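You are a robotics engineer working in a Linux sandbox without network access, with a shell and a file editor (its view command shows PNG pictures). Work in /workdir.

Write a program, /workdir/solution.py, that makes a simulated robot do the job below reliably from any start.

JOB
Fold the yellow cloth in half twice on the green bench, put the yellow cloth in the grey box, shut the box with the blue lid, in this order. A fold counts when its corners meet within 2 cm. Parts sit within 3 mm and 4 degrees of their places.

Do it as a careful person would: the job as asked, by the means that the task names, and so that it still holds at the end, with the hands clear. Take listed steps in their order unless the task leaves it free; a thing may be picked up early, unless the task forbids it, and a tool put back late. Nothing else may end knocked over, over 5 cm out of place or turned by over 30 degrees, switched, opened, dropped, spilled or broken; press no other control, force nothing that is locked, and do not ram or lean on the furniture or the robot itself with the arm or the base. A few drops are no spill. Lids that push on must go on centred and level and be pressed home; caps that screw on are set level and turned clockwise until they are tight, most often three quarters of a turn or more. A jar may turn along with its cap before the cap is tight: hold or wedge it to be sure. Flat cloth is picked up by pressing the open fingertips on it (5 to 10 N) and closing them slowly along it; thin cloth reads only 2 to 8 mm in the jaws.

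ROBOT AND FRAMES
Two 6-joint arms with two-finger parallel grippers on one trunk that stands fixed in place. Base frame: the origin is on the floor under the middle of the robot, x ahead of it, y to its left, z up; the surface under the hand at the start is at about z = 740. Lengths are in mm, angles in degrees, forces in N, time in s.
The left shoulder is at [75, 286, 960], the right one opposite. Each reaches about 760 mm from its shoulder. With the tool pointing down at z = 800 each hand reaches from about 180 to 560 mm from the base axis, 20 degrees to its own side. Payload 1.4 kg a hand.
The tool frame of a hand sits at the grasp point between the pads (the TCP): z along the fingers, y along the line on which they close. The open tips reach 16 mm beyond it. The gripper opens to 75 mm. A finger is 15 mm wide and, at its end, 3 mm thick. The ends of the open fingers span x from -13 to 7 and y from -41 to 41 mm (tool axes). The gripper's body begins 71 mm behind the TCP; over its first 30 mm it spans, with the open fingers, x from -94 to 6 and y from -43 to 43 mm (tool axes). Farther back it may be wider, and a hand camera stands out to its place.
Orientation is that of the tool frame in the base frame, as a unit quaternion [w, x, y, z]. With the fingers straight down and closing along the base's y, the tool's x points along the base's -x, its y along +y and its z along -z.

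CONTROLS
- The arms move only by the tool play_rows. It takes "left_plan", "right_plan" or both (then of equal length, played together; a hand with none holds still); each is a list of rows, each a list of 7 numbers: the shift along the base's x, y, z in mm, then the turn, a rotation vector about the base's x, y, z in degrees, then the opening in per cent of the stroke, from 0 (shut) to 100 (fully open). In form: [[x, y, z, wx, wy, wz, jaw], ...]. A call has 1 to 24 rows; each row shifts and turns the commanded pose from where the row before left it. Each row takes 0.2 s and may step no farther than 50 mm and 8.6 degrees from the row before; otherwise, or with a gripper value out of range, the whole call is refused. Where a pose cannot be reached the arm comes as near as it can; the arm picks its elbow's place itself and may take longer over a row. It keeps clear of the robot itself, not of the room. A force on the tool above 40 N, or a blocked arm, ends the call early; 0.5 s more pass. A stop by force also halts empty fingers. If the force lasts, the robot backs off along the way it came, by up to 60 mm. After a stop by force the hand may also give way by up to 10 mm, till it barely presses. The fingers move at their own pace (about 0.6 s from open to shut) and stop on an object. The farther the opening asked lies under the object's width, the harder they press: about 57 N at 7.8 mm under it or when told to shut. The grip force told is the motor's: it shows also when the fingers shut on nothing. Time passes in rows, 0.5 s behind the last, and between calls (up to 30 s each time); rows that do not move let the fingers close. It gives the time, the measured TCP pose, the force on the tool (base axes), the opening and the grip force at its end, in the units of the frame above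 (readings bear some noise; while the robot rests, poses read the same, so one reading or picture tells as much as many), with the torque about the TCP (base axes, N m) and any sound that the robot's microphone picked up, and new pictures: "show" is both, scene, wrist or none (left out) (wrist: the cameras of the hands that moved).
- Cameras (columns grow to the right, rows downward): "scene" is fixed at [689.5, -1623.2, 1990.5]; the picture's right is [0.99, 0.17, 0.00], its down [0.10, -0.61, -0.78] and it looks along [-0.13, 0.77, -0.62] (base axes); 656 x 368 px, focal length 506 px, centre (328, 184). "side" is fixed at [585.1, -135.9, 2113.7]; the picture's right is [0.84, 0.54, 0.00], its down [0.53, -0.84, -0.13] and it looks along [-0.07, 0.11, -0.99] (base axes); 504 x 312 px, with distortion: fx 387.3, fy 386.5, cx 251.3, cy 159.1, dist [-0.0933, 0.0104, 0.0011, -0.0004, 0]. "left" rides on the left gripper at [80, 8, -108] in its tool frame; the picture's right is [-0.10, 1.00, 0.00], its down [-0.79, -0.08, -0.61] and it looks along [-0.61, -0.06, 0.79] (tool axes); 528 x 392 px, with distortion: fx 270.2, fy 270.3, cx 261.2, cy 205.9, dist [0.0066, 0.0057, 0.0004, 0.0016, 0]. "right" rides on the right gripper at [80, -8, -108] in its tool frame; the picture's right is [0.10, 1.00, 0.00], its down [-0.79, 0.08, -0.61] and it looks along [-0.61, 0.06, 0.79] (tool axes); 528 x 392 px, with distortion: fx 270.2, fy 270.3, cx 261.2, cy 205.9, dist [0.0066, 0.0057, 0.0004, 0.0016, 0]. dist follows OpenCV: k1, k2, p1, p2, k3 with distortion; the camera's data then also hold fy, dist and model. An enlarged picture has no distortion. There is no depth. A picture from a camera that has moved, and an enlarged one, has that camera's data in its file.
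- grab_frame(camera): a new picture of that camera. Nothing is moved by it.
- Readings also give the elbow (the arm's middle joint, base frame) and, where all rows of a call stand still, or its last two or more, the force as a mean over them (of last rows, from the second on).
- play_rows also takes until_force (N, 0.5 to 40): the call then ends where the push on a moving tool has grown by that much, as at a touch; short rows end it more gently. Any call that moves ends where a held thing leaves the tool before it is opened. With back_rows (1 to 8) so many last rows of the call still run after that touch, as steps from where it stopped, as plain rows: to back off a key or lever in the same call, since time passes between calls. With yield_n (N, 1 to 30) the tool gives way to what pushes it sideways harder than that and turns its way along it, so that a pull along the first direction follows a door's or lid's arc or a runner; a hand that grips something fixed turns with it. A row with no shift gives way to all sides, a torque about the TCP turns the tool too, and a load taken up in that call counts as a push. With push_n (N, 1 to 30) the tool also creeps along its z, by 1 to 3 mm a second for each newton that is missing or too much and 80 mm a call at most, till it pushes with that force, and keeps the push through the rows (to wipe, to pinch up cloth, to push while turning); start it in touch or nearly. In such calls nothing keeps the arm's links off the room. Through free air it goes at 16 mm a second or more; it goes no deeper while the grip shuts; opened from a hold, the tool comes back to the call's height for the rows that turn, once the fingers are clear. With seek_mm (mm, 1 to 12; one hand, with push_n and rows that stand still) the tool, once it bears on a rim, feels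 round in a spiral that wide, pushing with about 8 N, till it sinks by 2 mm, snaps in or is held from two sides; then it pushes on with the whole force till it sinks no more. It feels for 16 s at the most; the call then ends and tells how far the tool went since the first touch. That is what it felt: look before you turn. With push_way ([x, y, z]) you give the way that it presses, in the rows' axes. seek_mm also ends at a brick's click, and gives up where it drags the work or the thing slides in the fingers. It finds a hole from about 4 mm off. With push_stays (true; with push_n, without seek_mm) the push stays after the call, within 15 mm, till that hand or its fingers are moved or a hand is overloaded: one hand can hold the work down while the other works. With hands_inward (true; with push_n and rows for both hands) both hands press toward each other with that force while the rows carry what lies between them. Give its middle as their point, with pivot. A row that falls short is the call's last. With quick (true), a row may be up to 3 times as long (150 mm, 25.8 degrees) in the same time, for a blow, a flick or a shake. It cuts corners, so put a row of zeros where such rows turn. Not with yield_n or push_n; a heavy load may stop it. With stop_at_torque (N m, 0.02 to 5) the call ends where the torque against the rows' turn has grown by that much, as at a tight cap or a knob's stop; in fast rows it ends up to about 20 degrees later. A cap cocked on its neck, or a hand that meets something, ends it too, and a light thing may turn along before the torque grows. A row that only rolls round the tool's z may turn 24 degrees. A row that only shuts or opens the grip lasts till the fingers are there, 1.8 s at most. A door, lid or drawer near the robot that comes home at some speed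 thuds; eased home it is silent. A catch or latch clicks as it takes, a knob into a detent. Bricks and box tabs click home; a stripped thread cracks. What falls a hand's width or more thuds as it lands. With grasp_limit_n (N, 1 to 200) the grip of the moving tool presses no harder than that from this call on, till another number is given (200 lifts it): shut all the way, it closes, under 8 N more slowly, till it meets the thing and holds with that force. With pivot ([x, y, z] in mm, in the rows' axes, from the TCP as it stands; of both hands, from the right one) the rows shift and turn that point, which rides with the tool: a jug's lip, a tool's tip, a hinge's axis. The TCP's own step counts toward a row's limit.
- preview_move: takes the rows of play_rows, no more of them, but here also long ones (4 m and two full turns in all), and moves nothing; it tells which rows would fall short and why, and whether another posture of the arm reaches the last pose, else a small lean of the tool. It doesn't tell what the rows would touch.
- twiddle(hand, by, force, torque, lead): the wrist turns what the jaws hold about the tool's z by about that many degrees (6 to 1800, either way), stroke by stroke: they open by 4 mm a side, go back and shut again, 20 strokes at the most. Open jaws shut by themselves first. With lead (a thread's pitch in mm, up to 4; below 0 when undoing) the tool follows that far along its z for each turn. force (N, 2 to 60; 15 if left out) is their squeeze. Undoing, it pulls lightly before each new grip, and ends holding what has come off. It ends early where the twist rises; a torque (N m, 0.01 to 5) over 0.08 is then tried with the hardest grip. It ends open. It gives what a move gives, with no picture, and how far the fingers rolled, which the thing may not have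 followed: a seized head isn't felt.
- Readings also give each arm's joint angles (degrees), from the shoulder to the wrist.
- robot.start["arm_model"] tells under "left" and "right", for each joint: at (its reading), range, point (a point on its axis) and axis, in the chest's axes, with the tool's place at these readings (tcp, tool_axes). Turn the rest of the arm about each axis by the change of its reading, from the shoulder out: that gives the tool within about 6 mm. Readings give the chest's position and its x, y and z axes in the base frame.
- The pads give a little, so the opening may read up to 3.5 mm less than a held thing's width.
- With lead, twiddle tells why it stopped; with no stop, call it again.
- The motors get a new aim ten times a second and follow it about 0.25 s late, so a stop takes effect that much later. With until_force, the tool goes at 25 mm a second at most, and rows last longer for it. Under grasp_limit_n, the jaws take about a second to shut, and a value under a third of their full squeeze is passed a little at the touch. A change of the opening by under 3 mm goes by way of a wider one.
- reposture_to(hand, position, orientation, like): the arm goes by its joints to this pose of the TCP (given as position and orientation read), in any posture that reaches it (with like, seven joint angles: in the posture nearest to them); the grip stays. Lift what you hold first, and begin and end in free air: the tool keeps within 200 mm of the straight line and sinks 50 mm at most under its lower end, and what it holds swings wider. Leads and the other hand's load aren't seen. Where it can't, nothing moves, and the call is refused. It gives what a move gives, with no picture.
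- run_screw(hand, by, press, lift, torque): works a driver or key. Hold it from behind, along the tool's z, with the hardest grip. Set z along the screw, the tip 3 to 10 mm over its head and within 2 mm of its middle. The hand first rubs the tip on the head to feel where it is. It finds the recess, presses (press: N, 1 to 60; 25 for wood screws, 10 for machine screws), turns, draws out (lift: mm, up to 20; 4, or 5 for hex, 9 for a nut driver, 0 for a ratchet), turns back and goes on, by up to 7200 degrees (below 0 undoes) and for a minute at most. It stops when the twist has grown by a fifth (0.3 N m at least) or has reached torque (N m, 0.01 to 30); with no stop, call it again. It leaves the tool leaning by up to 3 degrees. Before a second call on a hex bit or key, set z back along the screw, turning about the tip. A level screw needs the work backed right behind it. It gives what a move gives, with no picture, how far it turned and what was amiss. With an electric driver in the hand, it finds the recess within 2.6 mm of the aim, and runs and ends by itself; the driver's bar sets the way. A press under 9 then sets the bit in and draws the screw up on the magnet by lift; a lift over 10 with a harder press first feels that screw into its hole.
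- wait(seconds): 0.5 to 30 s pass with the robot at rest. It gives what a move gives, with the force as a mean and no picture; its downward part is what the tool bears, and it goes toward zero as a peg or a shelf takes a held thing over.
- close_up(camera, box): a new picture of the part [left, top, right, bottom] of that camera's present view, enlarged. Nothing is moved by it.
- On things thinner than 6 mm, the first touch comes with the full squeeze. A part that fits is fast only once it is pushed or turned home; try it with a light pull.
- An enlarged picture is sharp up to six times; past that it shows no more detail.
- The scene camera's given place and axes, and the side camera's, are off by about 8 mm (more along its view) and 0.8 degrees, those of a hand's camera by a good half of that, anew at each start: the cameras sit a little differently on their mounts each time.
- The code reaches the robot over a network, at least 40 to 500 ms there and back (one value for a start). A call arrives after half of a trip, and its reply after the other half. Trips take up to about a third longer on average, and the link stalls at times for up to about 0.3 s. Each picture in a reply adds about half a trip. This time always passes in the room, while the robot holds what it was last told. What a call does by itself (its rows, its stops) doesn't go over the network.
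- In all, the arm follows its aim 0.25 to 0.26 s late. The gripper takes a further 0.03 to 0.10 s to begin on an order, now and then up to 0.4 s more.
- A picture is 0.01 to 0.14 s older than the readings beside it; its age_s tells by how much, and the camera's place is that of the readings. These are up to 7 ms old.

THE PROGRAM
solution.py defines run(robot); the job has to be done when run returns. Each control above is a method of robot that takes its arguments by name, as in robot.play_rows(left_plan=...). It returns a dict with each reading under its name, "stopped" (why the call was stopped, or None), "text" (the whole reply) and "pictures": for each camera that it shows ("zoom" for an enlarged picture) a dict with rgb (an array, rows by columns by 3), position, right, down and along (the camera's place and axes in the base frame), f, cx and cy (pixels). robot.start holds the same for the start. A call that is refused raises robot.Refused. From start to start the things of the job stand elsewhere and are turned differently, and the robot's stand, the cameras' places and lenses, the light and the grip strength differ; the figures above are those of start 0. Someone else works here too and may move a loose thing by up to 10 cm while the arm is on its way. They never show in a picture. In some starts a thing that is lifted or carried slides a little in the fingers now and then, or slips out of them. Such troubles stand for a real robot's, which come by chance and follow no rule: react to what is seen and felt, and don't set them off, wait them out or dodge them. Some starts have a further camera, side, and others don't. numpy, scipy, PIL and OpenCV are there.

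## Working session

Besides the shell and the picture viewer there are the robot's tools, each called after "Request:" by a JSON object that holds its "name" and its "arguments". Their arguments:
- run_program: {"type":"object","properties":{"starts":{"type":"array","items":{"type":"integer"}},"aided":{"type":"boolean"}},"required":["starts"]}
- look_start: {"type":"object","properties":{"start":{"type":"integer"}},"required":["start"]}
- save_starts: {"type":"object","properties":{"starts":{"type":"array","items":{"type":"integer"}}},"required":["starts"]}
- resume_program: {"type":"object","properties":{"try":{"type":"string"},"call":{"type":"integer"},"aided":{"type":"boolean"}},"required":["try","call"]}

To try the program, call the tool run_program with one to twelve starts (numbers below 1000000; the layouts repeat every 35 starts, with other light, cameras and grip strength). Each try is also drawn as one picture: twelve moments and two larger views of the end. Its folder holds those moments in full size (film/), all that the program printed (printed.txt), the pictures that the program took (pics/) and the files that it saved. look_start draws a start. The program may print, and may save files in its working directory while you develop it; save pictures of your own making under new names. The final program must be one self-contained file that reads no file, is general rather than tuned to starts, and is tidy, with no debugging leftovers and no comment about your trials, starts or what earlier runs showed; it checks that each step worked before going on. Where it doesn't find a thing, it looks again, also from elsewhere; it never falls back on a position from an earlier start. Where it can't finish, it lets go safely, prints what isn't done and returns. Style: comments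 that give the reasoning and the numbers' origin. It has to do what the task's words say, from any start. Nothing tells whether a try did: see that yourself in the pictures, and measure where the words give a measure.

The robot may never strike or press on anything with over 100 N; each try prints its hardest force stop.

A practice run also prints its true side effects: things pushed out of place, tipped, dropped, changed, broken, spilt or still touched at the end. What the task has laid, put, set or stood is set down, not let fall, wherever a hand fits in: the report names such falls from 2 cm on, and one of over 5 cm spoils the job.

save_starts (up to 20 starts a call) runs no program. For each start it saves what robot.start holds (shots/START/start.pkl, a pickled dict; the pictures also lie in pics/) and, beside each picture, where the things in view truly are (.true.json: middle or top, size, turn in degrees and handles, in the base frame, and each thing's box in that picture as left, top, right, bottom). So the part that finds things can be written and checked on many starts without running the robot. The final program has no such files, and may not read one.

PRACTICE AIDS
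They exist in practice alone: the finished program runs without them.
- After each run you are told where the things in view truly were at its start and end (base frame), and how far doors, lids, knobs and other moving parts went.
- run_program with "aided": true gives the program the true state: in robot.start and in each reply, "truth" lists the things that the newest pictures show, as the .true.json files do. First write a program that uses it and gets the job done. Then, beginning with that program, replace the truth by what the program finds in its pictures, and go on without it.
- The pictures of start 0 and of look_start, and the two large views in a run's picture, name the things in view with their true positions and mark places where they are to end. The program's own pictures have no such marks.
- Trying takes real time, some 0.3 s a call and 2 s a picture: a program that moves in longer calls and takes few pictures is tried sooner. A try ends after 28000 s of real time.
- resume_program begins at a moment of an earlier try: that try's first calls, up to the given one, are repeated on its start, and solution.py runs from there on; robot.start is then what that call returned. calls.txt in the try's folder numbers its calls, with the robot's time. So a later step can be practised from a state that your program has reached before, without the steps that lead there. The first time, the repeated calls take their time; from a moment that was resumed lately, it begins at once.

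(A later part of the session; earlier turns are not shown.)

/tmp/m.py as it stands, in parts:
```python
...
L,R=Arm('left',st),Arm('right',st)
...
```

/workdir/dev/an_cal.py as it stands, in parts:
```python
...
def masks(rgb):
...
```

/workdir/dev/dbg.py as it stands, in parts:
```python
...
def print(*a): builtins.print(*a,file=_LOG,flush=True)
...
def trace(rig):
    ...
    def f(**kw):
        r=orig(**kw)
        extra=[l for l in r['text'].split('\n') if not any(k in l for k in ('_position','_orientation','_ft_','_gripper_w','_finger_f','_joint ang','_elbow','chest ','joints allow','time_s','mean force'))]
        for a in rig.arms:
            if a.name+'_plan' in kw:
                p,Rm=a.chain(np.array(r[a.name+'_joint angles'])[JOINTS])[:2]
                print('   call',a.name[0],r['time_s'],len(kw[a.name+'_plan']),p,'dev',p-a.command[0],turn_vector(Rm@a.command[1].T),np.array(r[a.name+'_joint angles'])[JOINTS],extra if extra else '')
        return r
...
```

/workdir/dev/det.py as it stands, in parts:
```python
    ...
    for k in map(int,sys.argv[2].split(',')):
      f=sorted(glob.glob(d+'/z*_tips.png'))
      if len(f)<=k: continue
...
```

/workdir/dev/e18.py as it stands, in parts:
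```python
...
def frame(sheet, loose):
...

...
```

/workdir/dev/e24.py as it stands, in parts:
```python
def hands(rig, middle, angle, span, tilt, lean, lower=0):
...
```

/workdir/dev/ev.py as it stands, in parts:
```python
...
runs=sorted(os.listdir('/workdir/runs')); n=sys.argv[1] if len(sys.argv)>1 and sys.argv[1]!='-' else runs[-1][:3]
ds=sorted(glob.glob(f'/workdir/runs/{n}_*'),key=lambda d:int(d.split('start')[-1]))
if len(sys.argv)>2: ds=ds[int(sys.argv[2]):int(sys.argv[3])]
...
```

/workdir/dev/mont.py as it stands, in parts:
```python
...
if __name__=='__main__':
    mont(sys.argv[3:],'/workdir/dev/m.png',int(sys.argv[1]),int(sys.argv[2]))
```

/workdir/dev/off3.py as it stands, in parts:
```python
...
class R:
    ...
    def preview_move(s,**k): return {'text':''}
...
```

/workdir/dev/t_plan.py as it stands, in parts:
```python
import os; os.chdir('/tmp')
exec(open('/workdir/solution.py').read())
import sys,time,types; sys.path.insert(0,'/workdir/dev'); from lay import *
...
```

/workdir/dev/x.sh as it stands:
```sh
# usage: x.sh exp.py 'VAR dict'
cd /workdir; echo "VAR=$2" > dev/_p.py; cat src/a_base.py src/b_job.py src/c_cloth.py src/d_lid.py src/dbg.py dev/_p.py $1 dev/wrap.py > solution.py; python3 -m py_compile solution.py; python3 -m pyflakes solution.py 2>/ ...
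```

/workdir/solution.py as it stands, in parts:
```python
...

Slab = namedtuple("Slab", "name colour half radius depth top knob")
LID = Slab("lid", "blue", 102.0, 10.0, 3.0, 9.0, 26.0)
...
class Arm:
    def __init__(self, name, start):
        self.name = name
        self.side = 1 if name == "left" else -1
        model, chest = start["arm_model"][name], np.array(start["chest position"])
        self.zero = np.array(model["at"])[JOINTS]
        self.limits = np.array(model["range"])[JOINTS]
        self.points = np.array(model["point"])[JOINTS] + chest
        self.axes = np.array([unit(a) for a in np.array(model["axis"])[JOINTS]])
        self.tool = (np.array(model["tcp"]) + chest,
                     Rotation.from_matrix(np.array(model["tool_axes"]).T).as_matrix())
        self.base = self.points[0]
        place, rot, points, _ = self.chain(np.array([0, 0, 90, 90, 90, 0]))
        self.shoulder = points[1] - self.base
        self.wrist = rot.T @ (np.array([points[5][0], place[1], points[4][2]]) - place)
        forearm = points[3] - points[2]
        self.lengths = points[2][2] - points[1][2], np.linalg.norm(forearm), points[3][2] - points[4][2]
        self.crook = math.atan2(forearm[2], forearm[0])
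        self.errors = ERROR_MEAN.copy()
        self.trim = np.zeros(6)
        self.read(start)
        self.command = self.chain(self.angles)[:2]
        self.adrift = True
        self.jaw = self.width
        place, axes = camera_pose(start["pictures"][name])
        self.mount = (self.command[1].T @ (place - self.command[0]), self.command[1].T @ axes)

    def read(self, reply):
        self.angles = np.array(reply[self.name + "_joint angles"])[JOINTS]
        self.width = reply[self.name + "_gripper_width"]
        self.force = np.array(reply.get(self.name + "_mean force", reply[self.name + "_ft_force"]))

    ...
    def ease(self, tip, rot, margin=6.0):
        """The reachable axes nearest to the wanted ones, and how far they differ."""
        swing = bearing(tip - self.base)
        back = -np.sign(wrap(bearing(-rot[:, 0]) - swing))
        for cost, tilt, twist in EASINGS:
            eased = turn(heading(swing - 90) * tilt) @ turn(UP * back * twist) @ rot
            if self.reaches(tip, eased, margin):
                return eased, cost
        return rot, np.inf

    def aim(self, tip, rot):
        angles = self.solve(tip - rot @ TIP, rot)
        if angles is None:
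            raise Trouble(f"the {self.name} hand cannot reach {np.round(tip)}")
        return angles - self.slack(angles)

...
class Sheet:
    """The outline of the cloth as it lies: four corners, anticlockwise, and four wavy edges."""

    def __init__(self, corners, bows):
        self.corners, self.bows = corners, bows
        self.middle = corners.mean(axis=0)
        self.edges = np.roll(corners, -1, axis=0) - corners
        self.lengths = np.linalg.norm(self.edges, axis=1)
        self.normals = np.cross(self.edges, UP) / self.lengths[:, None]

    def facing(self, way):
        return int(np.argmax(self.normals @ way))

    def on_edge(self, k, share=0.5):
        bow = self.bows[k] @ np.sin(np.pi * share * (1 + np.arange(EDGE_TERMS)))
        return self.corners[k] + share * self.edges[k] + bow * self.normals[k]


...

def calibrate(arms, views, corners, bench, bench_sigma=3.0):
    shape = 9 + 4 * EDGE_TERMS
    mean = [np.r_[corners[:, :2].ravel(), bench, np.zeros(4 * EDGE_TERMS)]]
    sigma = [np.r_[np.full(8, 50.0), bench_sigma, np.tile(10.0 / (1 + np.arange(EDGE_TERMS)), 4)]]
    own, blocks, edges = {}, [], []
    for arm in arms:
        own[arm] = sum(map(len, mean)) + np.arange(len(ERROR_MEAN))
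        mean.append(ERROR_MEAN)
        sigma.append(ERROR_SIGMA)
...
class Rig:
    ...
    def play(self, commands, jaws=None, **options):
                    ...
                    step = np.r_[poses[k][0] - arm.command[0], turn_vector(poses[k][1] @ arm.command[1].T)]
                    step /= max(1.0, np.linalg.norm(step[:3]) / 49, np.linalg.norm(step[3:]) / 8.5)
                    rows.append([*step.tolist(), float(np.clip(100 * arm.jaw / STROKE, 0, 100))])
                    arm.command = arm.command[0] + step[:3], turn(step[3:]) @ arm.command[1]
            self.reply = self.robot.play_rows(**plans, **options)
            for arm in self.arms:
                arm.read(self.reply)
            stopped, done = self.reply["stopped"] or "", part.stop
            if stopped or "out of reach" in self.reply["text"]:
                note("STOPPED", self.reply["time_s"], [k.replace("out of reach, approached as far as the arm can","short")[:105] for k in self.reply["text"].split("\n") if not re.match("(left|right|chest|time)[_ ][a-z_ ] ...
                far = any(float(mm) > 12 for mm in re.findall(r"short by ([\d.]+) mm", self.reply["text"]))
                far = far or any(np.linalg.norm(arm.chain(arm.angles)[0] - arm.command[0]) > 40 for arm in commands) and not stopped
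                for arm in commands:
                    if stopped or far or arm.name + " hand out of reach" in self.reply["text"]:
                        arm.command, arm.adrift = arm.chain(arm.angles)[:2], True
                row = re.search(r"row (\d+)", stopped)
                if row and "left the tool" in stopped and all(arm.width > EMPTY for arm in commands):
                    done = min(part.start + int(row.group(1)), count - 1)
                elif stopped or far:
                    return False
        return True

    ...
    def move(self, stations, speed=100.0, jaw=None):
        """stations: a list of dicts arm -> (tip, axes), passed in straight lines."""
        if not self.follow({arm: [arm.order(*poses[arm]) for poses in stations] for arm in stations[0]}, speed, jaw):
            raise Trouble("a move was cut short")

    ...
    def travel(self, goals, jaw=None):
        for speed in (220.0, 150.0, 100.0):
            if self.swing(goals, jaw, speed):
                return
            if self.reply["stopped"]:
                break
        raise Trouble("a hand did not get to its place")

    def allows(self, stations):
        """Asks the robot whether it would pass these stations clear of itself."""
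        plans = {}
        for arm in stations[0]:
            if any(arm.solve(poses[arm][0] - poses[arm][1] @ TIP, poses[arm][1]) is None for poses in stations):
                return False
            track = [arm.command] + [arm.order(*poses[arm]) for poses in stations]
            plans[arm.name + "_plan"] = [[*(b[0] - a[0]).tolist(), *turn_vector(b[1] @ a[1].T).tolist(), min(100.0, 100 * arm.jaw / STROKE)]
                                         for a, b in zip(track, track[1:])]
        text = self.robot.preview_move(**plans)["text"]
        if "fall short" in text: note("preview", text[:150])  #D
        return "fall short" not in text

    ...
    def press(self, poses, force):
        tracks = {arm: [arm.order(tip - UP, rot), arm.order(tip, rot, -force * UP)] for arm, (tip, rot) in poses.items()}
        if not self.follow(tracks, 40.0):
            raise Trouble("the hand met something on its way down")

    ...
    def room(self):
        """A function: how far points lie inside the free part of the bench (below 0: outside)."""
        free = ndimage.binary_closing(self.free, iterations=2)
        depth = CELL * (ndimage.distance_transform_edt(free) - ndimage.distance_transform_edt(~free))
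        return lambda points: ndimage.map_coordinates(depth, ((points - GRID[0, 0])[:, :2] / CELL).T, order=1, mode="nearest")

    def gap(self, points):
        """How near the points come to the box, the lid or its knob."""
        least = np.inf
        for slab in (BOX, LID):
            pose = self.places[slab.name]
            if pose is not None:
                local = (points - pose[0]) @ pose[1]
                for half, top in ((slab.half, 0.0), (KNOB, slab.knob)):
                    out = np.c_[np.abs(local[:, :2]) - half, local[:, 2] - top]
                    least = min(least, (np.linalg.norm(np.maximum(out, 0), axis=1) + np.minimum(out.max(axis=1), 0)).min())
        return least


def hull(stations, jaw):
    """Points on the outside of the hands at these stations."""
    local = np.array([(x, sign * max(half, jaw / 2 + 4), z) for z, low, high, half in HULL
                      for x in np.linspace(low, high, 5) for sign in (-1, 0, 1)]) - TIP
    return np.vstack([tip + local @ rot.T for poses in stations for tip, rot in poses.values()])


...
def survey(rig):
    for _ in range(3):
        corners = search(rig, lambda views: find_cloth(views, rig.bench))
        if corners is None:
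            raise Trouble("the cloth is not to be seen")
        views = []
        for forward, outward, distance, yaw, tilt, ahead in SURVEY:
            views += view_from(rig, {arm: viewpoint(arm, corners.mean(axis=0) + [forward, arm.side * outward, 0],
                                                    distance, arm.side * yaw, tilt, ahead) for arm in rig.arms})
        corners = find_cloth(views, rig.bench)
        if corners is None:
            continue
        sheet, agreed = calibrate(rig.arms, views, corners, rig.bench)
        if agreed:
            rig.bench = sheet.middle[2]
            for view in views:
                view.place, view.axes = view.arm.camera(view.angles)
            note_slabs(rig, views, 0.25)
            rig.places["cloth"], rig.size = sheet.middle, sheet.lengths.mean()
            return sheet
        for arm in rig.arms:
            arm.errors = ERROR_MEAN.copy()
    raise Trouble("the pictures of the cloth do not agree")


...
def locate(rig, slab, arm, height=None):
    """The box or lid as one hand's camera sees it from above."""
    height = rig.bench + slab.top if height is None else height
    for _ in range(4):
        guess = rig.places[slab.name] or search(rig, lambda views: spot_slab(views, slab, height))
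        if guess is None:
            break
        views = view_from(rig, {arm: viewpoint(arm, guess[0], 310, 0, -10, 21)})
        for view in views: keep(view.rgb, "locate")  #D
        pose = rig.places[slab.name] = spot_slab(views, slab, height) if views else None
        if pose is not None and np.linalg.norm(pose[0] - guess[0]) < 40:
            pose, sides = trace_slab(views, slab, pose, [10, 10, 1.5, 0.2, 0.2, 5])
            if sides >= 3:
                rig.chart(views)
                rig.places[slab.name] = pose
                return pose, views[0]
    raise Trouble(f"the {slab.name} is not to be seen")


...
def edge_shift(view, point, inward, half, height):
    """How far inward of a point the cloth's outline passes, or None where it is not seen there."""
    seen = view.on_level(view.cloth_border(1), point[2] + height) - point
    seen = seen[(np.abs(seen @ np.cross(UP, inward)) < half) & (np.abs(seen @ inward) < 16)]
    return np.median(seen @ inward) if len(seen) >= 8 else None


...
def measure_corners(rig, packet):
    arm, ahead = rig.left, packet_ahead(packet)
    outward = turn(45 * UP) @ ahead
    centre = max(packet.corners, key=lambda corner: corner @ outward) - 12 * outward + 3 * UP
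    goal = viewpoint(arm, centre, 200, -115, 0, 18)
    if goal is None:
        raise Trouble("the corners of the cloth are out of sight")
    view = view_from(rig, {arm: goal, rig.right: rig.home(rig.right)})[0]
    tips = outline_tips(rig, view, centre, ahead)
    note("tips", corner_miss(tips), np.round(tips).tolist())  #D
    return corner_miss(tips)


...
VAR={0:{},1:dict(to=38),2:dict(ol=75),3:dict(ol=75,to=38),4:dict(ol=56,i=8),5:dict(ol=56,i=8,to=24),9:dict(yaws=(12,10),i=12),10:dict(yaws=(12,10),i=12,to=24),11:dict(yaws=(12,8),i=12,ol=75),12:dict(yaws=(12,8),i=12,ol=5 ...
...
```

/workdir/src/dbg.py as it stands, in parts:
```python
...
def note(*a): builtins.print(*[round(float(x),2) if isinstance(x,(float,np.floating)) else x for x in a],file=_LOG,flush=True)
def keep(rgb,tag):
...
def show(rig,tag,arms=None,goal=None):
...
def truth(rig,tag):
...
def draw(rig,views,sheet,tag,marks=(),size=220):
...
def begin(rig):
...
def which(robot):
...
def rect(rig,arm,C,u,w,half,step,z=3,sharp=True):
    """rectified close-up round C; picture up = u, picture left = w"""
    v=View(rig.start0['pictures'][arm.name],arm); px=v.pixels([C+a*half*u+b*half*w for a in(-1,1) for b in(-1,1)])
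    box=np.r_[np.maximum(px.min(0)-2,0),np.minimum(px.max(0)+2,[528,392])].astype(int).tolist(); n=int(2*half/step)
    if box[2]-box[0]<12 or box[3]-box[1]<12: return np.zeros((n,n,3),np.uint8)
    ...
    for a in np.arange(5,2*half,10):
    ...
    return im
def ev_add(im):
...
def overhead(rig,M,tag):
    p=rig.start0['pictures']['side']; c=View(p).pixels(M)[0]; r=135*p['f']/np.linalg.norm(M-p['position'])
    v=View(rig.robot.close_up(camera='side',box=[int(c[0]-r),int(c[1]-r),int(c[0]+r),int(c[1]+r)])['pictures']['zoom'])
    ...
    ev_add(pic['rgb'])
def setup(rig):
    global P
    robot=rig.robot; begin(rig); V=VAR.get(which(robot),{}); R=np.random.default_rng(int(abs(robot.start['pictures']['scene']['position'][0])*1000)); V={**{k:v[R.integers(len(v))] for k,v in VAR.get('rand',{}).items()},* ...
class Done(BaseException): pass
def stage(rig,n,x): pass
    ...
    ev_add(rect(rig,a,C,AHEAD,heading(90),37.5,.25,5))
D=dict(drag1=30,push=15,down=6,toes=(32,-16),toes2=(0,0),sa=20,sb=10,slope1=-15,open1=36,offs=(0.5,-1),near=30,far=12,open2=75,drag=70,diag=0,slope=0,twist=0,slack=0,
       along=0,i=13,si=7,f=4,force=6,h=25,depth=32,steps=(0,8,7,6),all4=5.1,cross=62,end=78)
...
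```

```bash
cd /workdir; cp -r src dev/src_111; cat > src/a_base.py <<'E'
"""Fold the yellow cloth in half twice, put it in the grey box and shut the box with the blue lid.

The arms' readings are some millimetres and degrees off, so both hand cameras first look at the
flat cloth from several sides, and the arms' errors are fitted till all those views agree.

Each fold is made the way a towel is folded: the hands pinch the cloth at the two ends of the
crease, lift it so that the halves hang face to face, and lay it down while drawing it along.
The right hand then takes the packet by its closed side and trails it into the box, and sets the
lid on by its knob. A lid on the far left is first passed to the middle by the left hand.

Every round of a step begins by looking, so that it checks the round before it and takes up
whatever has slipped or been moved meanwhile.

Lengths are in mm, angles in degrees, forces in N, all in the base frame. A pose is a pair
(place, rotation matrix); for a hand, the place is that of the fingertips unless said otherwise.
"""
import math
import re
from collections import namedtuple

import cv2
import numpy as np
from scipy import ndimage
from scipy.spatial.transform import Rotation

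UP = np.array([0.0, 0.0, 1.0])
AHEAD = np.array([1.0, 0.0, 0.0])
DOWN = np.diag([-1.0, 1.0, -1.0])  # The tool's axes with the fingers down, closing along y.

# The gripper, from the robot's description; points are in tool axes.
STROKE = 75.0
EMPTY = 0.8  # Shut on nothing it reads under 0.5, on cloth 2 or more.
TIP = np.array([4.0, 0.0, 16.0])  # Midway between the fingertips.
APEX = np.array([7.0, 38.5, 14.0])  # The end of an open finger, as the hand camera sees it.
# Cross sections of the hand and its camera: z, least x, greatest x, least half width.
HULL = [(16, -13, 7, 0), (-12, -35, 15, 10), (-40, -60, 22, 20), (-71, -94, 30, 43), (-101, -94, 105, 43)]

JOINTS = [0, 1, 3, 4, 5, 6]  # Of the seven angles read, the third is always zero.
# N m per radian: the torque that a joint reads over the angle by which it trails its command.
STIFFNESS = np.array([80.0, 80.0, 80.0, 10.0, 10.0, 10.0])
# What is unknown about an arm: six joint offsets, the sag of the three pitch joints (degrees per
# N m), shift and turn of the camera on its mount, and the shift of the arm's base. The sigmas add
# up to the stated 2 to 6 degrees at the tool, and 4 mm and half a degree at the camera.
ERROR_MEAN = np.r_[np.zeros(6), 0.04, 0.06, 0.45, np.zeros(9)]
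ERROR_SIGMA = np.r_[1.5, 1.5, 1.5, 3, 3, 3, 0.03, 0.04, 0.2, 4, 4, 8, 0.5, 0.5, 0.5, 15, 15, 15]
PLAY = np.array([0.2, 0.15, 0.15, 0.25, 0.25, 0.3])  # Backlash: differs from picture to picture.
# Ways to give in where a pose is out of reach, least first: (size, outward tilt, twist).
EASINGS = sorted((math.hypot(tilt, twist), tilt, twist) for tilt in range(-30, 55, 5) for twist in range(0, 40, 6))

EDGE_TERMS = 5  # Sine terms for one wavy edge of the cloth.
# A map of all the bench that the arms reach, about as fine as a pixel of the fixed cameras.
CELL = 4.0
GRID = np.stack(np.meshgrid(np.arange(140, 900, CELL), np.arange(-640, 640, CELL), 0.0, indexing="ij"), -1)[:, :, 0]

# Box and lid are rounded squares, sized as the cameras measure them: half the side, corner radius,
# depth of the outer wall, height of the top when on the bench, and height of the knob above that.
Slab = namedtuple("Slab", "name colour half radius depth top knob")
LID = Slab("lid", "blue", 102.0, 10.0, 3.0, 9.0, 26.0)
BOX = Slab("box", "grey", 100.0, 9.0, 45.0, 45.0, 0.0)
KNOB = 13.0  # Half the knob's width.


class Trouble(Exception):
    """A round of a step did not work."""


# ---------------------------------------------------------------------------------------- geometry

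def turn(degrees):
    return cv2.Rodrigues(np.radians(np.asarray(degrees, float)))[0]


def turn_vector(matrix):
    return np.degrees(Rotation.from_matrix(matrix).as_rotvec())


def unit(v):
    return np.asarray(v, float) / np.linalg.norm(v)


def heading(degrees):
    return np.array([np.cos(np.radians(degrees)), np.sin(np.radians(degrees)), 0.0])


def bearing(v):
    return np.degrees(np.arctan2(v[1], v[0]))


def wrap(degrees, period=360.0):
    return (degrees + period / 2) % period - period / 2


def between(a, b, t):
    return a[0] + t * (b[0] - a[0]), turn(t * turn_vector(b[1] @ a[1].T)) @ a[1]


def hand_axes(yaw=0.0, tilt=0.0):
    """Fingers down, their tips swung out by `tilt` towards the heading `yaw`, closing across it."""
    return turn([0, 0, yaw]) @ turn([0, -tilt, 0]) @ DOWN


def fit(blocks, mean, sigma, scales):
    """Gauss-Newton with a Gaussian prior. A block is (residual function, indices of its unknowns).

    Each pass weighs the residuals by a Cauchy loss of the next scale: wide ones first pull the fit
    in from afar, narrow ones then shut out the outliers."""
    x = np.array(mean, float)
    weight = 1.0 / np.asarray(sigma, float) ** 2
    for scale in scales:
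        normal, slope = np.diag(weight), weight * (x - mean)
        for function, index in blocks:
            own = x[index]
            miss = function(own)
            if len(miss) == 0:
                continue
            jac = np.array([function(own + 1e-3 * e) - miss for e in np.eye(len(own))]).T / 1e-3
            trust = 1.0 / (1.0 + (miss / scale) ** 2)
            normal[np.ix_(index, index)] += jac.T @ (jac * trust[:, None])
            slope[index] += jac.T @ (trust * miss)
        x -= np.linalg.solve(normal, slope)
    return x


# ---------------------------------------------------------------------------------------- the arms

class Arm:
    """One arm: its kinematics, its fitted errors and its latest readings."""

    def __init__(self, name, start):
        self.name = name
        self.side = 1 if name == "left" else -1
        model, chest = start["arm_model"][name], np.array(start["chest position"])
        self.zero = np.array(model["at"])[JOINTS]
        self.limits = np.array(model["range"])[JOINTS]
        self.points = np.array(model["point"])[JOINTS] + chest
        self.axes = np.array([unit(a) for a in np.array(model["axis"])[JOINTS]])
        self.tool = (np.array(model["tcp"]) + chest,
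                     Rotation.from_matrix(np.array(model["tool_axes"]).T).as_matrix())
        self.base = self.points[0]
        # With the upper arm upright, the forearm level and the hand down, the links can be read off.
        place, rot, points, _ = self.chain(np.array([0, 0, 90, 90, 90, 0]))
        self.shoulder = points[1] - self.base
        self.wrist = rot.T @ (np.array([points[5][0], place[1], points[4][2]]) - place)
        forearm = points[3] - points[2]
        self.lengths = points[2][2] - points[1][2], np.linalg.norm(forearm), points[3][2] - points[4][2]
        self.crook = math.atan2(forearm[2], forearm[0])
        self.errors = ERROR_MEAN.copy()
        self.trim = np.zeros(6)  # Added to the commanded angles to make up for friction on the spot.
        self.read(start)
        self.command = self.chain(self.angles)[:2]  # The TCP pose to which the next row is added.
        self.adrift = True  # Whether the robot's own commanded pose may differ from that.
        self.jaw = self.width
        place, axes = camera_pose(start["pictures"][name])
        self.mount = (self.command[1].T @ (place - self.command[0]), self.command[1].T @ axes)

    def read(self, reply):
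        self.angles = np.array(reply[self.name + "_joint angles"])[JOINTS]
        self.width = reply[self.name + "_gripper_width"]
        self.force = np.array(reply[self.name + "_ft_force"])  #D

    def holds(self):
        return self.width > max(EMPTY, self.jaw + 1)

    def chain(self, angles):
        """The TCP's place and axes at these angles, and a point and the axis of each joint."""
        rot, shift, points, axes = np.eye(3), np.zeros(3), [], []
        for point, axis, angle in zip(self.points, self.axes, angles - self.zero):
            points.append(rot @ point + shift)
            axes.append(rot @ axis)
            rot = rot @ turn(axis * angle)
            shift = points[-1] - rot @ point
        return rot @ self.tool[0] + shift, rot @ self.tool[1], np.array(points), np.array(axes)

    def moments(self, angles):
        """Gravity's torque on the pitch joints. Rough weights will do, as the sag per N m is fitted."""
        place, rot, points, axes = self.chain(angles)
        masses = [(2, points[2], 9.0), (3, points[3], 8.0), (6, place + rot @ [-40, 0, -120], 12.0)]
        return np.array([sum(np.cross(at - points[j], -UP * newtons) @ axes[j] / 1000
                             for link, at, newtons in masses if link > j) for j in (1, 2, 3)])

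    def slack(self, angles, errors=None, moments=None):
        """How far the true joint angles lie from those read."""
        errors = self.errors if errors is None else errors
        moments = self.moments(angles) if moments is None else moments
        return errors[:6] + np.r_[0, errors[6:9] * moments, 0, 0]

    def pose(self):
        """Where the fingertips truly are."""
        place, rot = self.chain(self.angles + self.slack(self.angles))[:2]
        return place + self.errors[15:] + rot @ TIP, rot

    def tip(self):
        return self.pose()[0]

    def lens(self, errors):
        """The camera's pose in the tool frame."""
        return self.mount[0] + self.mount[1] @ errors[9:12], self.mount[1] @ turn(errors[12:15])

    def camera(self, angles, errors=None, moments=None, play=0.0):
        """The camera's true pose at these readings."""
        errors = self.errors if errors is None else errors
        place, rot = self.chain(angles + self.slack(angles, errors, moments) + play)[:2]
        offset, axes = self.lens(errors)
        return place + errors[15:] + rot @ offset, rot @ axes

    def solve(self, tip, rot, margin=0.0):
        """True joint angles for a pose, elbow up, or None if they come within `margin` of a limit.

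        The first joint swings the arm's plane through the wrist; the next three pitch in that plane."""
        wrist = tip - self.errors[15:] + rot @ (self.wrist - TIP) - self.base
        swing = math.atan2(wrist[1], wrist[0])
        cos, sin = math.cos(swing), math.sin(swing)
        x, _, z = (np.array([[cos, sin, 0], [-sin, cos, 0], [0, 0, 1]]) @ rot).T
        pitch = math.atan2(z[0], z[2]) % (2 * math.pi)
        level = np.array([math.cos(pitch), 0, -math.sin(pitch)])
        roll = math.atan2(x @ [-z[1] * math.sin(pitch), math.hypot(z[0], z[2]), -z[1] * math.cos(pitch)], x @ level)
        upper, fore, link = self.lengths
        out = math.hypot(wrist[0], wrist[1]) - self.shoulder[0] - link * math.sin(pitch)
        high = wrist[2] - self.shoulder[2] - link * math.cos(pitch)
        bend = (out ** 2 + high ** 2 - upper ** 2 - fore ** 2) / (2 * upper * fore)
        if abs(bend) > math.cos(math.radians(3 * margin)):
            return None
        bend = math.acos(bend)
        lift = math.atan2(out, high) - math.atan2(fore * math.sin(bend), upper + fore * math.cos(bend))
        elbow = bend + self.crook
        angles = np.degrees([-self.side * swing, lift, elbow, pitch - lift - elbow,
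                             math.pi / 2 + self.side * math.asin(z[1]), -self.side * roll])
        inside = (angles > self.limits[:, 0] + margin).all() and (angles < self.limits[:, 1] - margin).all()
        return angles if inside else None

    def reaches(self, tip, rot, margin=6.0):
        """Whether the joints allow a pose, with camera and palm outside the zone that the robot
        keeps free round its shoulders and trunk."""
        place = tip - rot @ TIP
        camera, palm = place + rot @ self.mount[0] - self.base, place - 160 * rot[:, 2]
        clear = (camera[0] > 138 or camera[2] > 50) and palm[0] > (252 if abs(palm[1]) < 200 else 225)
        return clear and self.solve(tip, rot, margin) is not None

    def ease(self, tip, rot):
        """The reachable axes nearest to the wanted ones, and how far they differ."""
        swing = bearing(tip - self.base)
        back = -np.sign(wrap(bearing(-rot[:, 0]) - swing))
        for cost, tilt, twist in EASINGS:
            axes = turn(heading(swing - 90) * tilt) @ turn(UP * back * twist) @ rot
            if self.reaches(tip, axes):
                return axes, cost
        return rot, np.inf

    def aim(self, tip, rot):
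        """What the joints must read for the fingertips to be truly in this pose."""
        angles = self.solve(tip, rot)
        if angles is None:
            raise Trouble(f"the {self.name} hand cannot reach {np.round(tip)}")
        return angles - self.slack(angles)

    def order(self, tip, rot, push=None):
        """The TCP pose to command. The joints are springs, so a force is had by bending them."""
        angles = self.aim(tip, rot)
        if push is not None:
            points, axes = self.chain(angles)[2:]
            angles = angles + np.degrees(np.cross(axes, tip - points) @ push / 1000 / STIFFNESS)
        return self.chain(angles + self.trim)[:2]


def eased(poses):
    """Here and below, `poses` maps one or both arms to a pose; `stations` is a list of such."""
    return {arm: (tip, arm.ease(tip, rot)[0]) for arm, (tip, rot) in poses.items()}


def shifted(poses, shift):
    return {arm: (tip + shift, rot) for arm, (tip, rot) in poses.items()}


def raised(poses, height):
    return eased(shifted(poses, UP * height))


def hull(stations, jaw):
    """Points on the outside of the hands at these stations."""
    local = np.array([(x, sign * max(half, jaw / 2 + 4), z) for z, low, high, half in HULL
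                      for x in np.linspace(low, high, 5) for sign in (-1, 0, 1)]) - TIP
    return np.vstack([tip + local @ rot.T for poses in stations for tip, rot in poses.values()])


def viewpoint(arm, target, distance, yaw, tilt=0.0, ahead=22.0):
    """A pose from which the hand camera sees the target `ahead` degrees off the tool's z, or None.

    The picture spans 2 to 74 degrees, and the fingers come into it at 33."""
    outward = heading(bearing(target - arm.base))
    for spare in (20, 0):
        for extra in range(0, 60, 5):
            rot = turn(np.cross(outward, UP) * extra) @ hand_axes(yaw, tilt)
            sight = rot @ [-np.sin(np.radians(ahead)), 0, np.cos(np.radians(ahead))]
            tip = target - distance * sight + rot @ (TIP - arm.mount[0])
            if arm.reaches(tip, rot) and arm.reaches(tip + spare * outward, rot):
                return tip, rot
    return None


# ---------------------------------------------------------------------------------------- pictures

def camera_pose(picture):
    axes = np.c_[picture["right"], picture["down"], picture["along"]]
    return np.array(picture["position"], float), Rotation.from_matrix(axes).as_matrix()


class View:
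    """A picture, its camera and its colour masks. A hand camera's pose comes from its fitted arm."""

    def __init__(self, picture, arm=None):
        self.rgb = picture["rgb"]
        self.arm = arm
        self.angles = None if arm is None else arm.angles.copy()
        self.place, self.axes = camera_pose(picture) if arm is None else arm.camera(arm.angles)
        self.focal = picture["f"]
        # The given centre counts from the picture's corner, array indices from the first pixel's middle.
        self.matrix = np.array([[picture["f"], 0, picture["cx"] - 0.5],
                                [0, picture.get("fy", picture["f"]), picture["cy"] - 0.5], [0, 0, 1]])
        self.dist = np.array(picture.get("dist", np.zeros(5)), float)
        # The four colours lie far apart in hue, so the bands are wide enough for any cast or shadow.
        hsv = cv2.cvtColor(cv2.GaussianBlur(self.rgb, (0, 0), 0.7), cv2.COLOR_RGB2HSV).astype(int)
        hue, sat, val = 2 * hsv[..., 0], hsv[..., 1], hsv[..., 2]
        self.yellow = (hue > 32) & (hue < 70) & (sat > 145) & (val > 35)
        self.green = (hue > 80) & (hue < 190) & (sat > 45) & (val > 18)
        self.blue = (hue > 205) & (hue < 250) & (sat > 80) & (val > 40)
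        self.grey = (sat < 60) & (val > 55) & ~self.green

    def rays(self, pixels):
        """Sight lines in the camera's axes."""
        if len(pixels) == 0:
            return np.zeros((0, 3))
        flat = cv2.undistortPoints(np.array(pixels, float).reshape(-1, 1, 2), self.matrix, self.dist)
        return np.c_[flat.reshape(-1, 2), np.ones(len(pixels))]

    def on_level(self, pixels, z):
        """Where the sight lines meet the level plane at this height."""
        rays = self.rays(pixels) @ self.axes.T
        return self.place + rays * ((z - self.place[2]) / np.minimum(rays[:, 2:], -1e-3))

    def pixels(self, points):
        """Where points show; those behind or far beside the camera land well off the picture."""
        local = (np.asarray(points, float).reshape(-1, 3) - self.place) @ self.axes
        flat = local[:, :2] / np.maximum(local[:, 2:], 1e-6)
        ahead = (local[:, 2] > 1) & (np.abs(flat).max(axis=1) < 1.5)
        x, y = np.where(ahead[:, None], flat, 0.0).T
        k1, k2, p1, p2, k3 = self.dist
        r2 = x * x + y * y
        radial = 1 + r2 * (k1 + r2 * (k2 + r2 * k3))
        bent = np.c_[x * radial + 2 * p1 * x * y + p2 * (r2 + 2 * x * x),
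                     y * radial + p1 * (r2 + 2 * y * y) + 2 * p2 * x * y]
        return np.where(ahead[:, None], bent * np.diag(self.matrix)[:2] + self.matrix[:2, 2], -1e4)

    def at(self, image, pixels, order=0):
        pixels = np.asarray(pixels)
        return ndimage.map_coordinates(image, [pixels[..., 1], pixels[..., 0]], order=order)

    def border(self, mask, shade, every):
        """Points, to a fraction of a pixel, where a mask meets the green bench.

        Only edges with bench beyond them count, so whatever hides a part of the thing adds none.
        The edge lies where a sharp step has the same area as the blurred profile of `shade`."""
        labels, _ = ndimage.label(mask)
        mask = mask & (np.bincount(labels.ravel())[labels] > 300)
        contours = cv2.findContours(mask.astype(np.uint8), cv2.RETR_EXTERNAL, cv2.CHAIN_APPROX_NONE)[0]
        if not contours:
            return np.zeros((0, 2))
        pixels = np.vstack([c[::every, 0] for c in contours])
        pixels = pixels[((pixels > 6) & (pixels < np.array(mask.shape[::-1]) - 7)).all(axis=1)]
        slope = np.dstack(np.gradient(cv2.GaussianBlur(mask.astype(np.float32), (0, 0), 2))[::-1])
        out = -slope[pixels[:, 1], pixels[:, 0]]
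        out /= np.linalg.norm(out, axis=1, keepdims=True) + 1e-9
        bare = self.at(self.green, pixels + 5 * out) & self.at(self.green, pixels + 3 * out)
        pixels, out = pixels[bare], out[bare]
        steps = np.arange(-4, 4.01, 0.25)
        profile = self.at(shade, pixels[:, None] + steps[:, None] * out[:, None], 1)
        high, low = profile[:, :4].mean(axis=1), profile[:, -4:].mean(axis=1)
        share = np.clip((profile - low[:, None]) / (high - low + 1e-6)[:, None], 0, 1)
        return pixels + out * (0.25 * share.sum(axis=1) - 4.125)[:, None]

    def yellowness(self):
        return self.rgb.astype(np.float32) @ np.float32([1.0, 0.3, -0.8])

    def cloth_border(self, every):
        return self.border(self.yellow, self.yellowness(), every)

    def slab_border(self, slab):
        lack_of_green = self.rgb.astype(np.float32) @ np.float32([0.5, -1.0, 0.5])
        return self.border(getattr(self, slab.colour), lack_of_green, 3)


def finger_apexes(view):
    """Pixels of the two open fingers' ends, each only where cloth lies behind it.

    They tie the camera to the fingertips, which is what counts when a pinch is aimed."""
    arm, found = view.arm, {}
    shade = view.yellowness()
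    for sign in (1, -1):
        local = (APEX * [1, sign, 1] - arm.mount[0]) @ arm.mount[1]
        u, v = np.round(view.matrix @ local / local[2])[:2].astype(int)
        left, top = u - 40, v - 35  # 35 pixels are 19 mm there, over four times the mount's error.
        patch, cloth = shade[top:v + 35, left:u + 40], view.yellow[top:v + 35, left:u + 40]
        if cloth.mean() < 0.3:
            continue
        bright, dark = np.median(patch[cloth]), np.percentile(patch, 2)
        fine = cv2.resize(patch, None, fx=4, fy=4, interpolation=cv2.INTER_LINEAR)
        labels, _ = ndimage.label(fine < (bright + dark) / 2)
        lowest = labels[-1][labels[-1] > 0]  # The finger is the dark shape that comes in from below.
        if len(lowest) == 0:
            continue
        rows, columns = np.nonzero(labels == np.bincount(lowest).argmax())
        end = rows < rows.min() + 8
        apex = np.array([left + (columns[end].mean() + 0.5) / 4 - 0.5, top + rows.min() / 4 - 0.5])
        around = np.linspace(np.pi, 2 * np.pi, 9)
        backed = view.at(view.yellow, apex + 6 * np.c_[np.cos(around), np.sin(around)]).all()
        if backed and rows.min() > 8 and np.ptp(columns[end]) < 40:
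            found[sign] = apex
    return found


class Sheet:
    """The outline of the cloth as it lies: four corners, anticlockwise, and four wavy edges."""

    def __init__(self, corners, bows):
        self.corners, self.bows = corners, bows
        self.middle = corners.mean(axis=0)
        self.edges = np.roll(corners, -1, axis=0) - corners
        self.lengths = np.linalg.norm(self.edges, axis=1)
        self.normals = np.cross(self.edges, UP) / self.lengths[:, None]

    def facing(self, way):
        """The edge that faces most nearly this way."""
        return int(np.argmax(self.normals @ way))

    def on_edge(self, k, share=0.5):
        bow = self.bows[k] @ np.sin(np.pi * share * (1 + np.arange(EDGE_TERMS)))
        return self.corners[k] + share * self.edges[k] + bow * self.normals[k]

    def ahead(self):
        """The cloth's axis that points away from the robot, from all four edges."""
        far = self.facing(AHEAD)
        return unit(sum(turn(90 * k * UP) @ self.normals[far - k] for k in range(4)))

    def warp(self):
        """Which way the edges are bowed on the whole, and how far; even terms average to nothing."""
        bulges = self.bows[:, ::2] @ (2 / np.pi / np.arange(1, EDGE_TERMS + 1, 2))
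        return bulges @ self.normals / 2


def outline_miss(points, corners, bows):
    """How far points lie outside an outline, and the normal of the edge that is nearest to each."""
    nearest, miss, normals = np.full(len(points), 1e9), np.zeros(len(points)), np.zeros((len(points), 2))
    for k in range(4):
        edge = corners[(k + 1) % 4] - corners[k]
        length = np.linalg.norm(edge)
        normal = np.array([edge[1], -edge[0]]) / length
        along = (points - corners[k]) @ edge / length ** 2
        within = np.clip(along, 0, 1)
        off = (points - corners[k]) @ normal - np.sin(np.pi * np.outer(within, 1 + np.arange(EDGE_TERMS))) @ bows[k]
        distance = np.hypot(off, (along - within) * length)
        closer = distance < nearest
        nearest[closer], miss[closer], normals[closer] = distance[closer], np.copysign(distance, off)[closer], normal
    return miss, normals


def find_cloth(views, bench):
    """Rough corners, anticlockwise, from a vote of all views on the map of the bench; or None."""
    votes = np.zeros(GRID[..., 0].size, int)
    for view in views:
        pixels = view.pixels(GRID + UP * bench)
        votes += view.at(view.yellow, pixels).astype(int) - view.at(view.green, pixels)
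    labels, count = ndimage.label(ndimage.binary_opening(votes.reshape(GRID.shape[:2]) > 0, iterations=2))
    if count == 0:
        return None
    cells = GRID[labels == 1 + np.bincount(labels.ravel())[1:].argmax()][:, :2]
    corners = cv2.boxPoints(cv2.minAreaRect(cells.astype(np.float32))).astype(float)
    corners = corners[np.argsort([bearing(c) for c in corners - corners.mean(axis=0)])]
    return np.c_[corners, np.full(4, bench)]


def trace_sheet(views, corners, thickness):
    """Fits the cloth's outline to its borders in the views, beginning with rough corners."""
    bench, straight = corners[0, 2], np.zeros((4, EDGE_TERMS))
    points, weights = [], []
    for view in views:
        seen = view.on_level(view.cloth_border(4), bench + 2)
        sight = seen - view.place
        normals = outline_miss(seen[:, :2], corners[:, :2], straight)[1]
        # An edge that faces away from the camera hides some bench behind it, so it seems farther out.
        slope = (sight[:, :2] * normals).sum(axis=1) / -sight[:, 2]
        hidden = thickness * np.maximum(slope, 0)
        points.append(seen[:, :2] - normals * hidden[:, None] / 2)
        weights.append(1 / np.hypot(np.linalg.norm(sight, axis=1) / 250 * np.hypot(1, slope), hidden / 2))
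    points, weights = np.vstack(points), np.concatenate(weights)
    near = np.abs(outline_miss(points, corners[:, :2], straight)[0]) < 45
    points, weights = points[near], weights[near]

    def miss(x):
        return outline_miss(points, x[:8].reshape(4, 2), x[8:].reshape(4, -1))[0] * weights

    x = fit([(miss, np.arange(8 + straight.size))], np.r_[corners[:, :2].ravel(), straight.ravel()],
            np.r_[np.full(8, 10.0), np.tile(4.0 / (1 + np.arange(EDGE_TERMS)), 4)], [20, 10, 6, 4, 3, 3])
    return Sheet(np.c_[x[:8].reshape(4, 2), np.full(4, bench)], x[8:].reshape(4, -1))


def calibrate(arms, views, corners):
    """Fits the flat cloth's outline, the bench's height and both arms' errors to all views at once.

    Sets the arms' errors; gives the outline, and whether the views agree with it."""
    blur = 0.7  # Pixels: the unit in which all misses in the pictures are counted.
    bench, shape = corners[0, 2], 9 + 4 * EDGE_TERMS
    mean = [np.r_[corners[:, :2].ravel(), bench, np.zeros(4 * EDGE_TERMS)]]
    sigma = [np.r_[np.full(8, 50.0), 3.0, np.tile(10.0 / (1 + np.arange(EDGE_TERMS)), 4)]]
    own, edges = {}, []
    for arm in arms:
        own[arm] = sum(map(len, mean)) + np.arange(len(ERROR_MEAN))
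        mean.append(ERROR_MEAN)
        sigma.append(ERROR_SIGMA)

    def edge_block(view, rays, moments):
        cameras = {}

        def miss(x):
            key = x[shape:].tobytes()
            if key not in cameras:
                cameras[key] = view.arm.camera(view.angles, x[shape:-6], moments, x[-6:])
            place, axes = cameras[key]
            ways = rays @ axes.T
            depth = (x[8] + 1.5 - place[2]) / np.minimum(ways[:, 2], -0.05)
            off, normals = outline_miss(place[:2] + ways[:, :2] * depth[:, None],
                                        x[:8].reshape(4, 2), x[9:shape].reshape(4, -1))
            slant = np.abs(ways[:, 2]) / np.hypot(ways[:, 2], (ways[:, :2] * normals).sum(axis=1))
            return off * slant * view.focal / depth / blur
        return miss

    def apex_block(view, sign, ray):
        def miss(x):
            offset, axes = view.arm.lens(x)
            local = (APEX * [1, sign, 1] - offset) @ axes
            return (local[:2] / local[2] - ray[:2]) * view.focal / blur
        return miss

    def square(x):
        """The cloth is square: sides alike within 4 mm, diagonals within 10."""
        sides = np.linalg.norm(x.reshape(4, 2) - np.roll(x.reshape(4, 2), 1, axis=0), axis=1)
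        skew = np.linalg.norm(x[:2] - x[4:6]) - np.linalg.norm(x[2:4] - x[6:])
        return np.r_[(sides - sides.mean()) / 4, skew / 10]

    def anchor_block(arm):
        """Pictures cannot tell a shift of everything; the readings fix it to some millimetres."""
        angles = np.mean([view.angles for view in views if view.arm is arm], axis=0)
        read, moments = arm.chain(angles)[0], arm.moments(angles)
        return lambda x: (arm.chain(angles + arm.slack(angles, x, moments))[0] + x[15:] - read) / 4

    blocks = [(square, np.arange(8))] + [(anchor_block(arm), own[arm]) for arm in arms]
    for view in views:
        play = sum(map(len, mean)) + np.arange(6)
        mean.append(np.zeros(6))
        sigma.append(PLAY)
        pixels = view.cloth_border(5)
        near = np.linalg.norm(view.on_level(pixels, bench) - corners.mean(axis=0), axis=1) < 300
        edges.append((edge_block(view, view.rays(pixels[near]), view.arm.moments(view.angles)),
                      np.r_[np.arange(shape), own[view.arm], play]))
        blocks += [(apex_block(view, sign, view.rays([pixel])[0]), own[view.arm])
                   for sign, pixel in finger_apexes(view).items()]
    x = fit(edges + blocks, np.concatenate(mean), np.concatenate(sigma), [60, 40, 25, 15, 10, 6, 4, 3, 2, 2, 2, 2])
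    for arm in arms:
        arm.errors = x[own[arm]]
    # Had the cloth been moved between two views, one would fit badly or need too much backlash.
    misses = [np.percentile(np.abs(f(x[i])), 75) * blur if len(f(x[i])) else 0.0 for f, i in edges]
    play = np.abs([x[i[-6:]] / PLAY for _, i in edges]).max()
    note("calibrate", x[8], np.round(misses, 2).tolist(), play, len(blocks) - 3)  #D
    sheet = Sheet(np.c_[x[:8].reshape(4, 2), np.full(4, x[8])], x[9:shape].reshape(4, -1))
    return sheet, max(misses) < 1.5 and play < 4


def spot_slab(views, slab, height, least=0.25):
    """Rough pose of the box or lid, or None: a square rimmed with its colour, with green all round.

    The score is the product of the shares of the right colour inside, on the rim and outside."""
    counts = np.zeros((3, GRID[..., 0].size))
    for view in views:
        pixels = view.pixels(GRID + UP * height)
        counts += [view.at(mask, pixels) for mask in (getattr(view, slab.colour), view.yellow, view.green)]
    seen = counts.sum(axis=0).reshape(GRID.shape[:2]) > 0
    own, yellow, green = (counts / (counts.sum(axis=0) + 1e-6)).reshape(3, *GRID.shape[:2])
    zones = (own + yellow, -slab.half - 1, -2), (own, -18, -2), (green + 0.4 * ~seen, 2, 18)
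    reach = np.arange(-38, 39) * CELL
    offsets = np.stack(np.meshgrid(reach, reach, 0.0, indexing="ij"), -1)[:, :, 0]
    best = 0.0, None
    for yaw in range(-42, 48, 6):
        out = np.abs(offsets @ turn(UP * yaw)).max(axis=-1) - slab.half
        score = 1.0
        for share, low, high in zones:
            zone = np.float32((out > low) & (out < high))
            score = score * cv2.filter2D(np.float32(share), -1, zone / zone.sum(), borderType=cv2.BORDER_CONSTANT)
        if score.max() > best[0]:
            best = score.max(), (GRID.reshape(-1, 3)[score.argmax()] + UP * height, turn(UP * yaw))
    note("spot", slab.name, best[0], best[1] and (best[1][0], bearing(best[1][1][:, 0])))  #D
    return best[1] if best[0] > least else None


def trace_slab(views, slab, guess, sigma):
    """Fits the silhouette of the box or lid, beginning within 25 mm of it.

    `sigma` says how well the guess is known (three shifts, three turns). Gives the pose of the
    middle of its top, and how many of its four sides were seen to fit."""
    rays = [view.rays(view.slab_border(slab)) @ view.axes.T for view in views]
    eyes = np.vstack([np.tile(view.place, (len(own), 1)) for view, own in zip(views, rays)])
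    rays = np.vstack(rays)
    steep = rays[:, 2] < -0.3
    eyes, rays = eyes[steep], rays[steep]

    def pose(x):
        return guess[0] + x[:3], turn(x[3:]) @ guess[1]

    def grazes(x):
        """By how much each sight line misses the wall, and where it comes nearest to it."""
        place, rot = pose(x)
        start, way = (eyes - place) @ rot, rays @ rot
        depth = (np.linspace(0, -slab.depth, 2 + int(slab.depth / 6)) - start[:, 2:]) / way[:, 2:]
        points = start[:, None, :2] + way[:, None, :2] * depth[..., None]
        corner = np.abs(points) - (slab.half - slab.radius)
        out = np.linalg.norm(np.maximum(corner, 0), axis=-1) + np.minimum(corner.max(axis=-1), 0) - slab.radius
        return out.min(axis=1), points[np.arange(len(out)), out.argmin(axis=1)]

    near = np.abs(grazes(np.zeros(6))[0]) < 25
    eyes, rays = eyes[near], rays[near]
    x = fit([(lambda x: grazes(x)[0], np.arange(6))], np.zeros(6), sigma, [15, 10, 6, 3, 2, 1, 1, 0.7])
    out, points = grazes(x)
    sides = np.bincount(np.round(bearing(points[np.abs(out) < 1.5].T) / 90).astype(int) % 4, minlength=4)
    note("trace", slab.name, pose(x)[0], turn_vector(pose(x)[1]), sides, len(out))  #D
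    return pose(x), int((sides >= 10).sum())


def outline_corners(mask, steps):
    """Where the outline of a mask bends outward by over 28 degrees within 4 mm; wavy edges bend less."""
    contour = max(cv2.findContours(np.uint8(mask), cv2.RETR_EXTERNAL, cv2.CHAIN_APPROX_NONE)[0], key=len)
    outline = ndimage.gaussian_filter1d(steps[contour[::-1, 0]], 1.5, axis=0, mode="wrap")
    ways = bearing((outline - np.roll(outline, 7, axis=0)).T)
    bend = wrap(np.roll(ways, -7) - ways)
    inside = np.abs(outline).max(axis=1) < steps[-1] - 4
    return outline[(bend > 28) & (bend == ndimage.maximum_filter1d(bend, 15, mode="wrap")) & inside]


def layer_corners(flat, steps):
    """The corners of the layers in a plan view of the packet's loose corner, the top layer's first.

    The view has four pixels to the millimetre, and the packet comes in at its first row and column.
    The edge of a layer is a line a few per cent darker than the cloth round it; these lines cut
    the cloth into faces, and the top layer is the largest face."""
    red, green, blue = cv2.split(cv2.GaussianBlur(np.float32(flat), (0, 0), 1.0))
    cloth = red - blue > max(15, 0.3 * np.percentile(red - blue, 90))
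    if not 0.15 < cloth.mean() < 0.7:
        return None
    inside = np.float32(ndimage.binary_erosion(cloth, iterations=3, border_value=1))

    def light(sigma):
        return ndimage.gaussian_filter((red + green) * inside, sigma) / (ndimage.gaussian_filter(inside, sigma) + 1e-6)

    # Smoothing along the two ways in which edges run lifts them out of the camera's grain.
    dark = 1 - np.minimum(light((1.2, 6)), light((6, 1.2))) / (light(10) + 1e-6)
    lines, _ = ndimage.label((dark > 0.02) | (inside == 0))
    smooth = (lines == 0) | (np.bincount(lines.ravel())[lines] < 300)
    faces, _ = ndimage.label(cv2.erode(np.uint8(smooth), np.ones((25, 25))))  # Seals gaps of 6 mm in a line.
    corners = []
    for face in 1 + np.argsort(-np.bincount(faces.ravel())[1:]):
        rows, columns = np.nonzero(cv2.dilate(np.uint8(faces == face), np.ones((31, 31))))
        outmost = np.argmax(rows + columns)
        corner = steps[[columns[outmost], rows[outmost]]]
        if not corners or corner.min() > steps[0] + 25:  # A scrap at the side of the view has no corner.
            corners.append(corner)
    if not corners:
        return None
    corners += [tip for tip in outline_corners(cloth, steps) if np.linalg.norm(tip - corners, axis=1).min() > 3]
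    return np.array(corners)


# ------------------------------------------------------------------------------------------ moving

class Rig:
    """The robot, and what is known of the bench."""

    def __init__(self, robot):
        self.robot = robot
        self.reply = robot.start
        self.left, self.right = self.arms = [Arm(name, robot.start) for name in ("left", "right")]
        self.fixed = [name for name in ("scene", "side") if name in robot.start["pictures"]]
        self.bench = 740.0  # As the task gives it; the survey refines it.
        self.free = np.zeros(GRID.shape[:2], bool)  # Where bare bench or cloth has been seen.
        self.places = {"cloth": None, "box": None, "lid": None}  # Where to look first.
        self.size = None  # The side of the flat cloth, once surveyed.
        self.turns = 0  # Quarter turns that the flat cloth is still to get.
        self.pinches = 0  # How often the flat cloth has been pinched.
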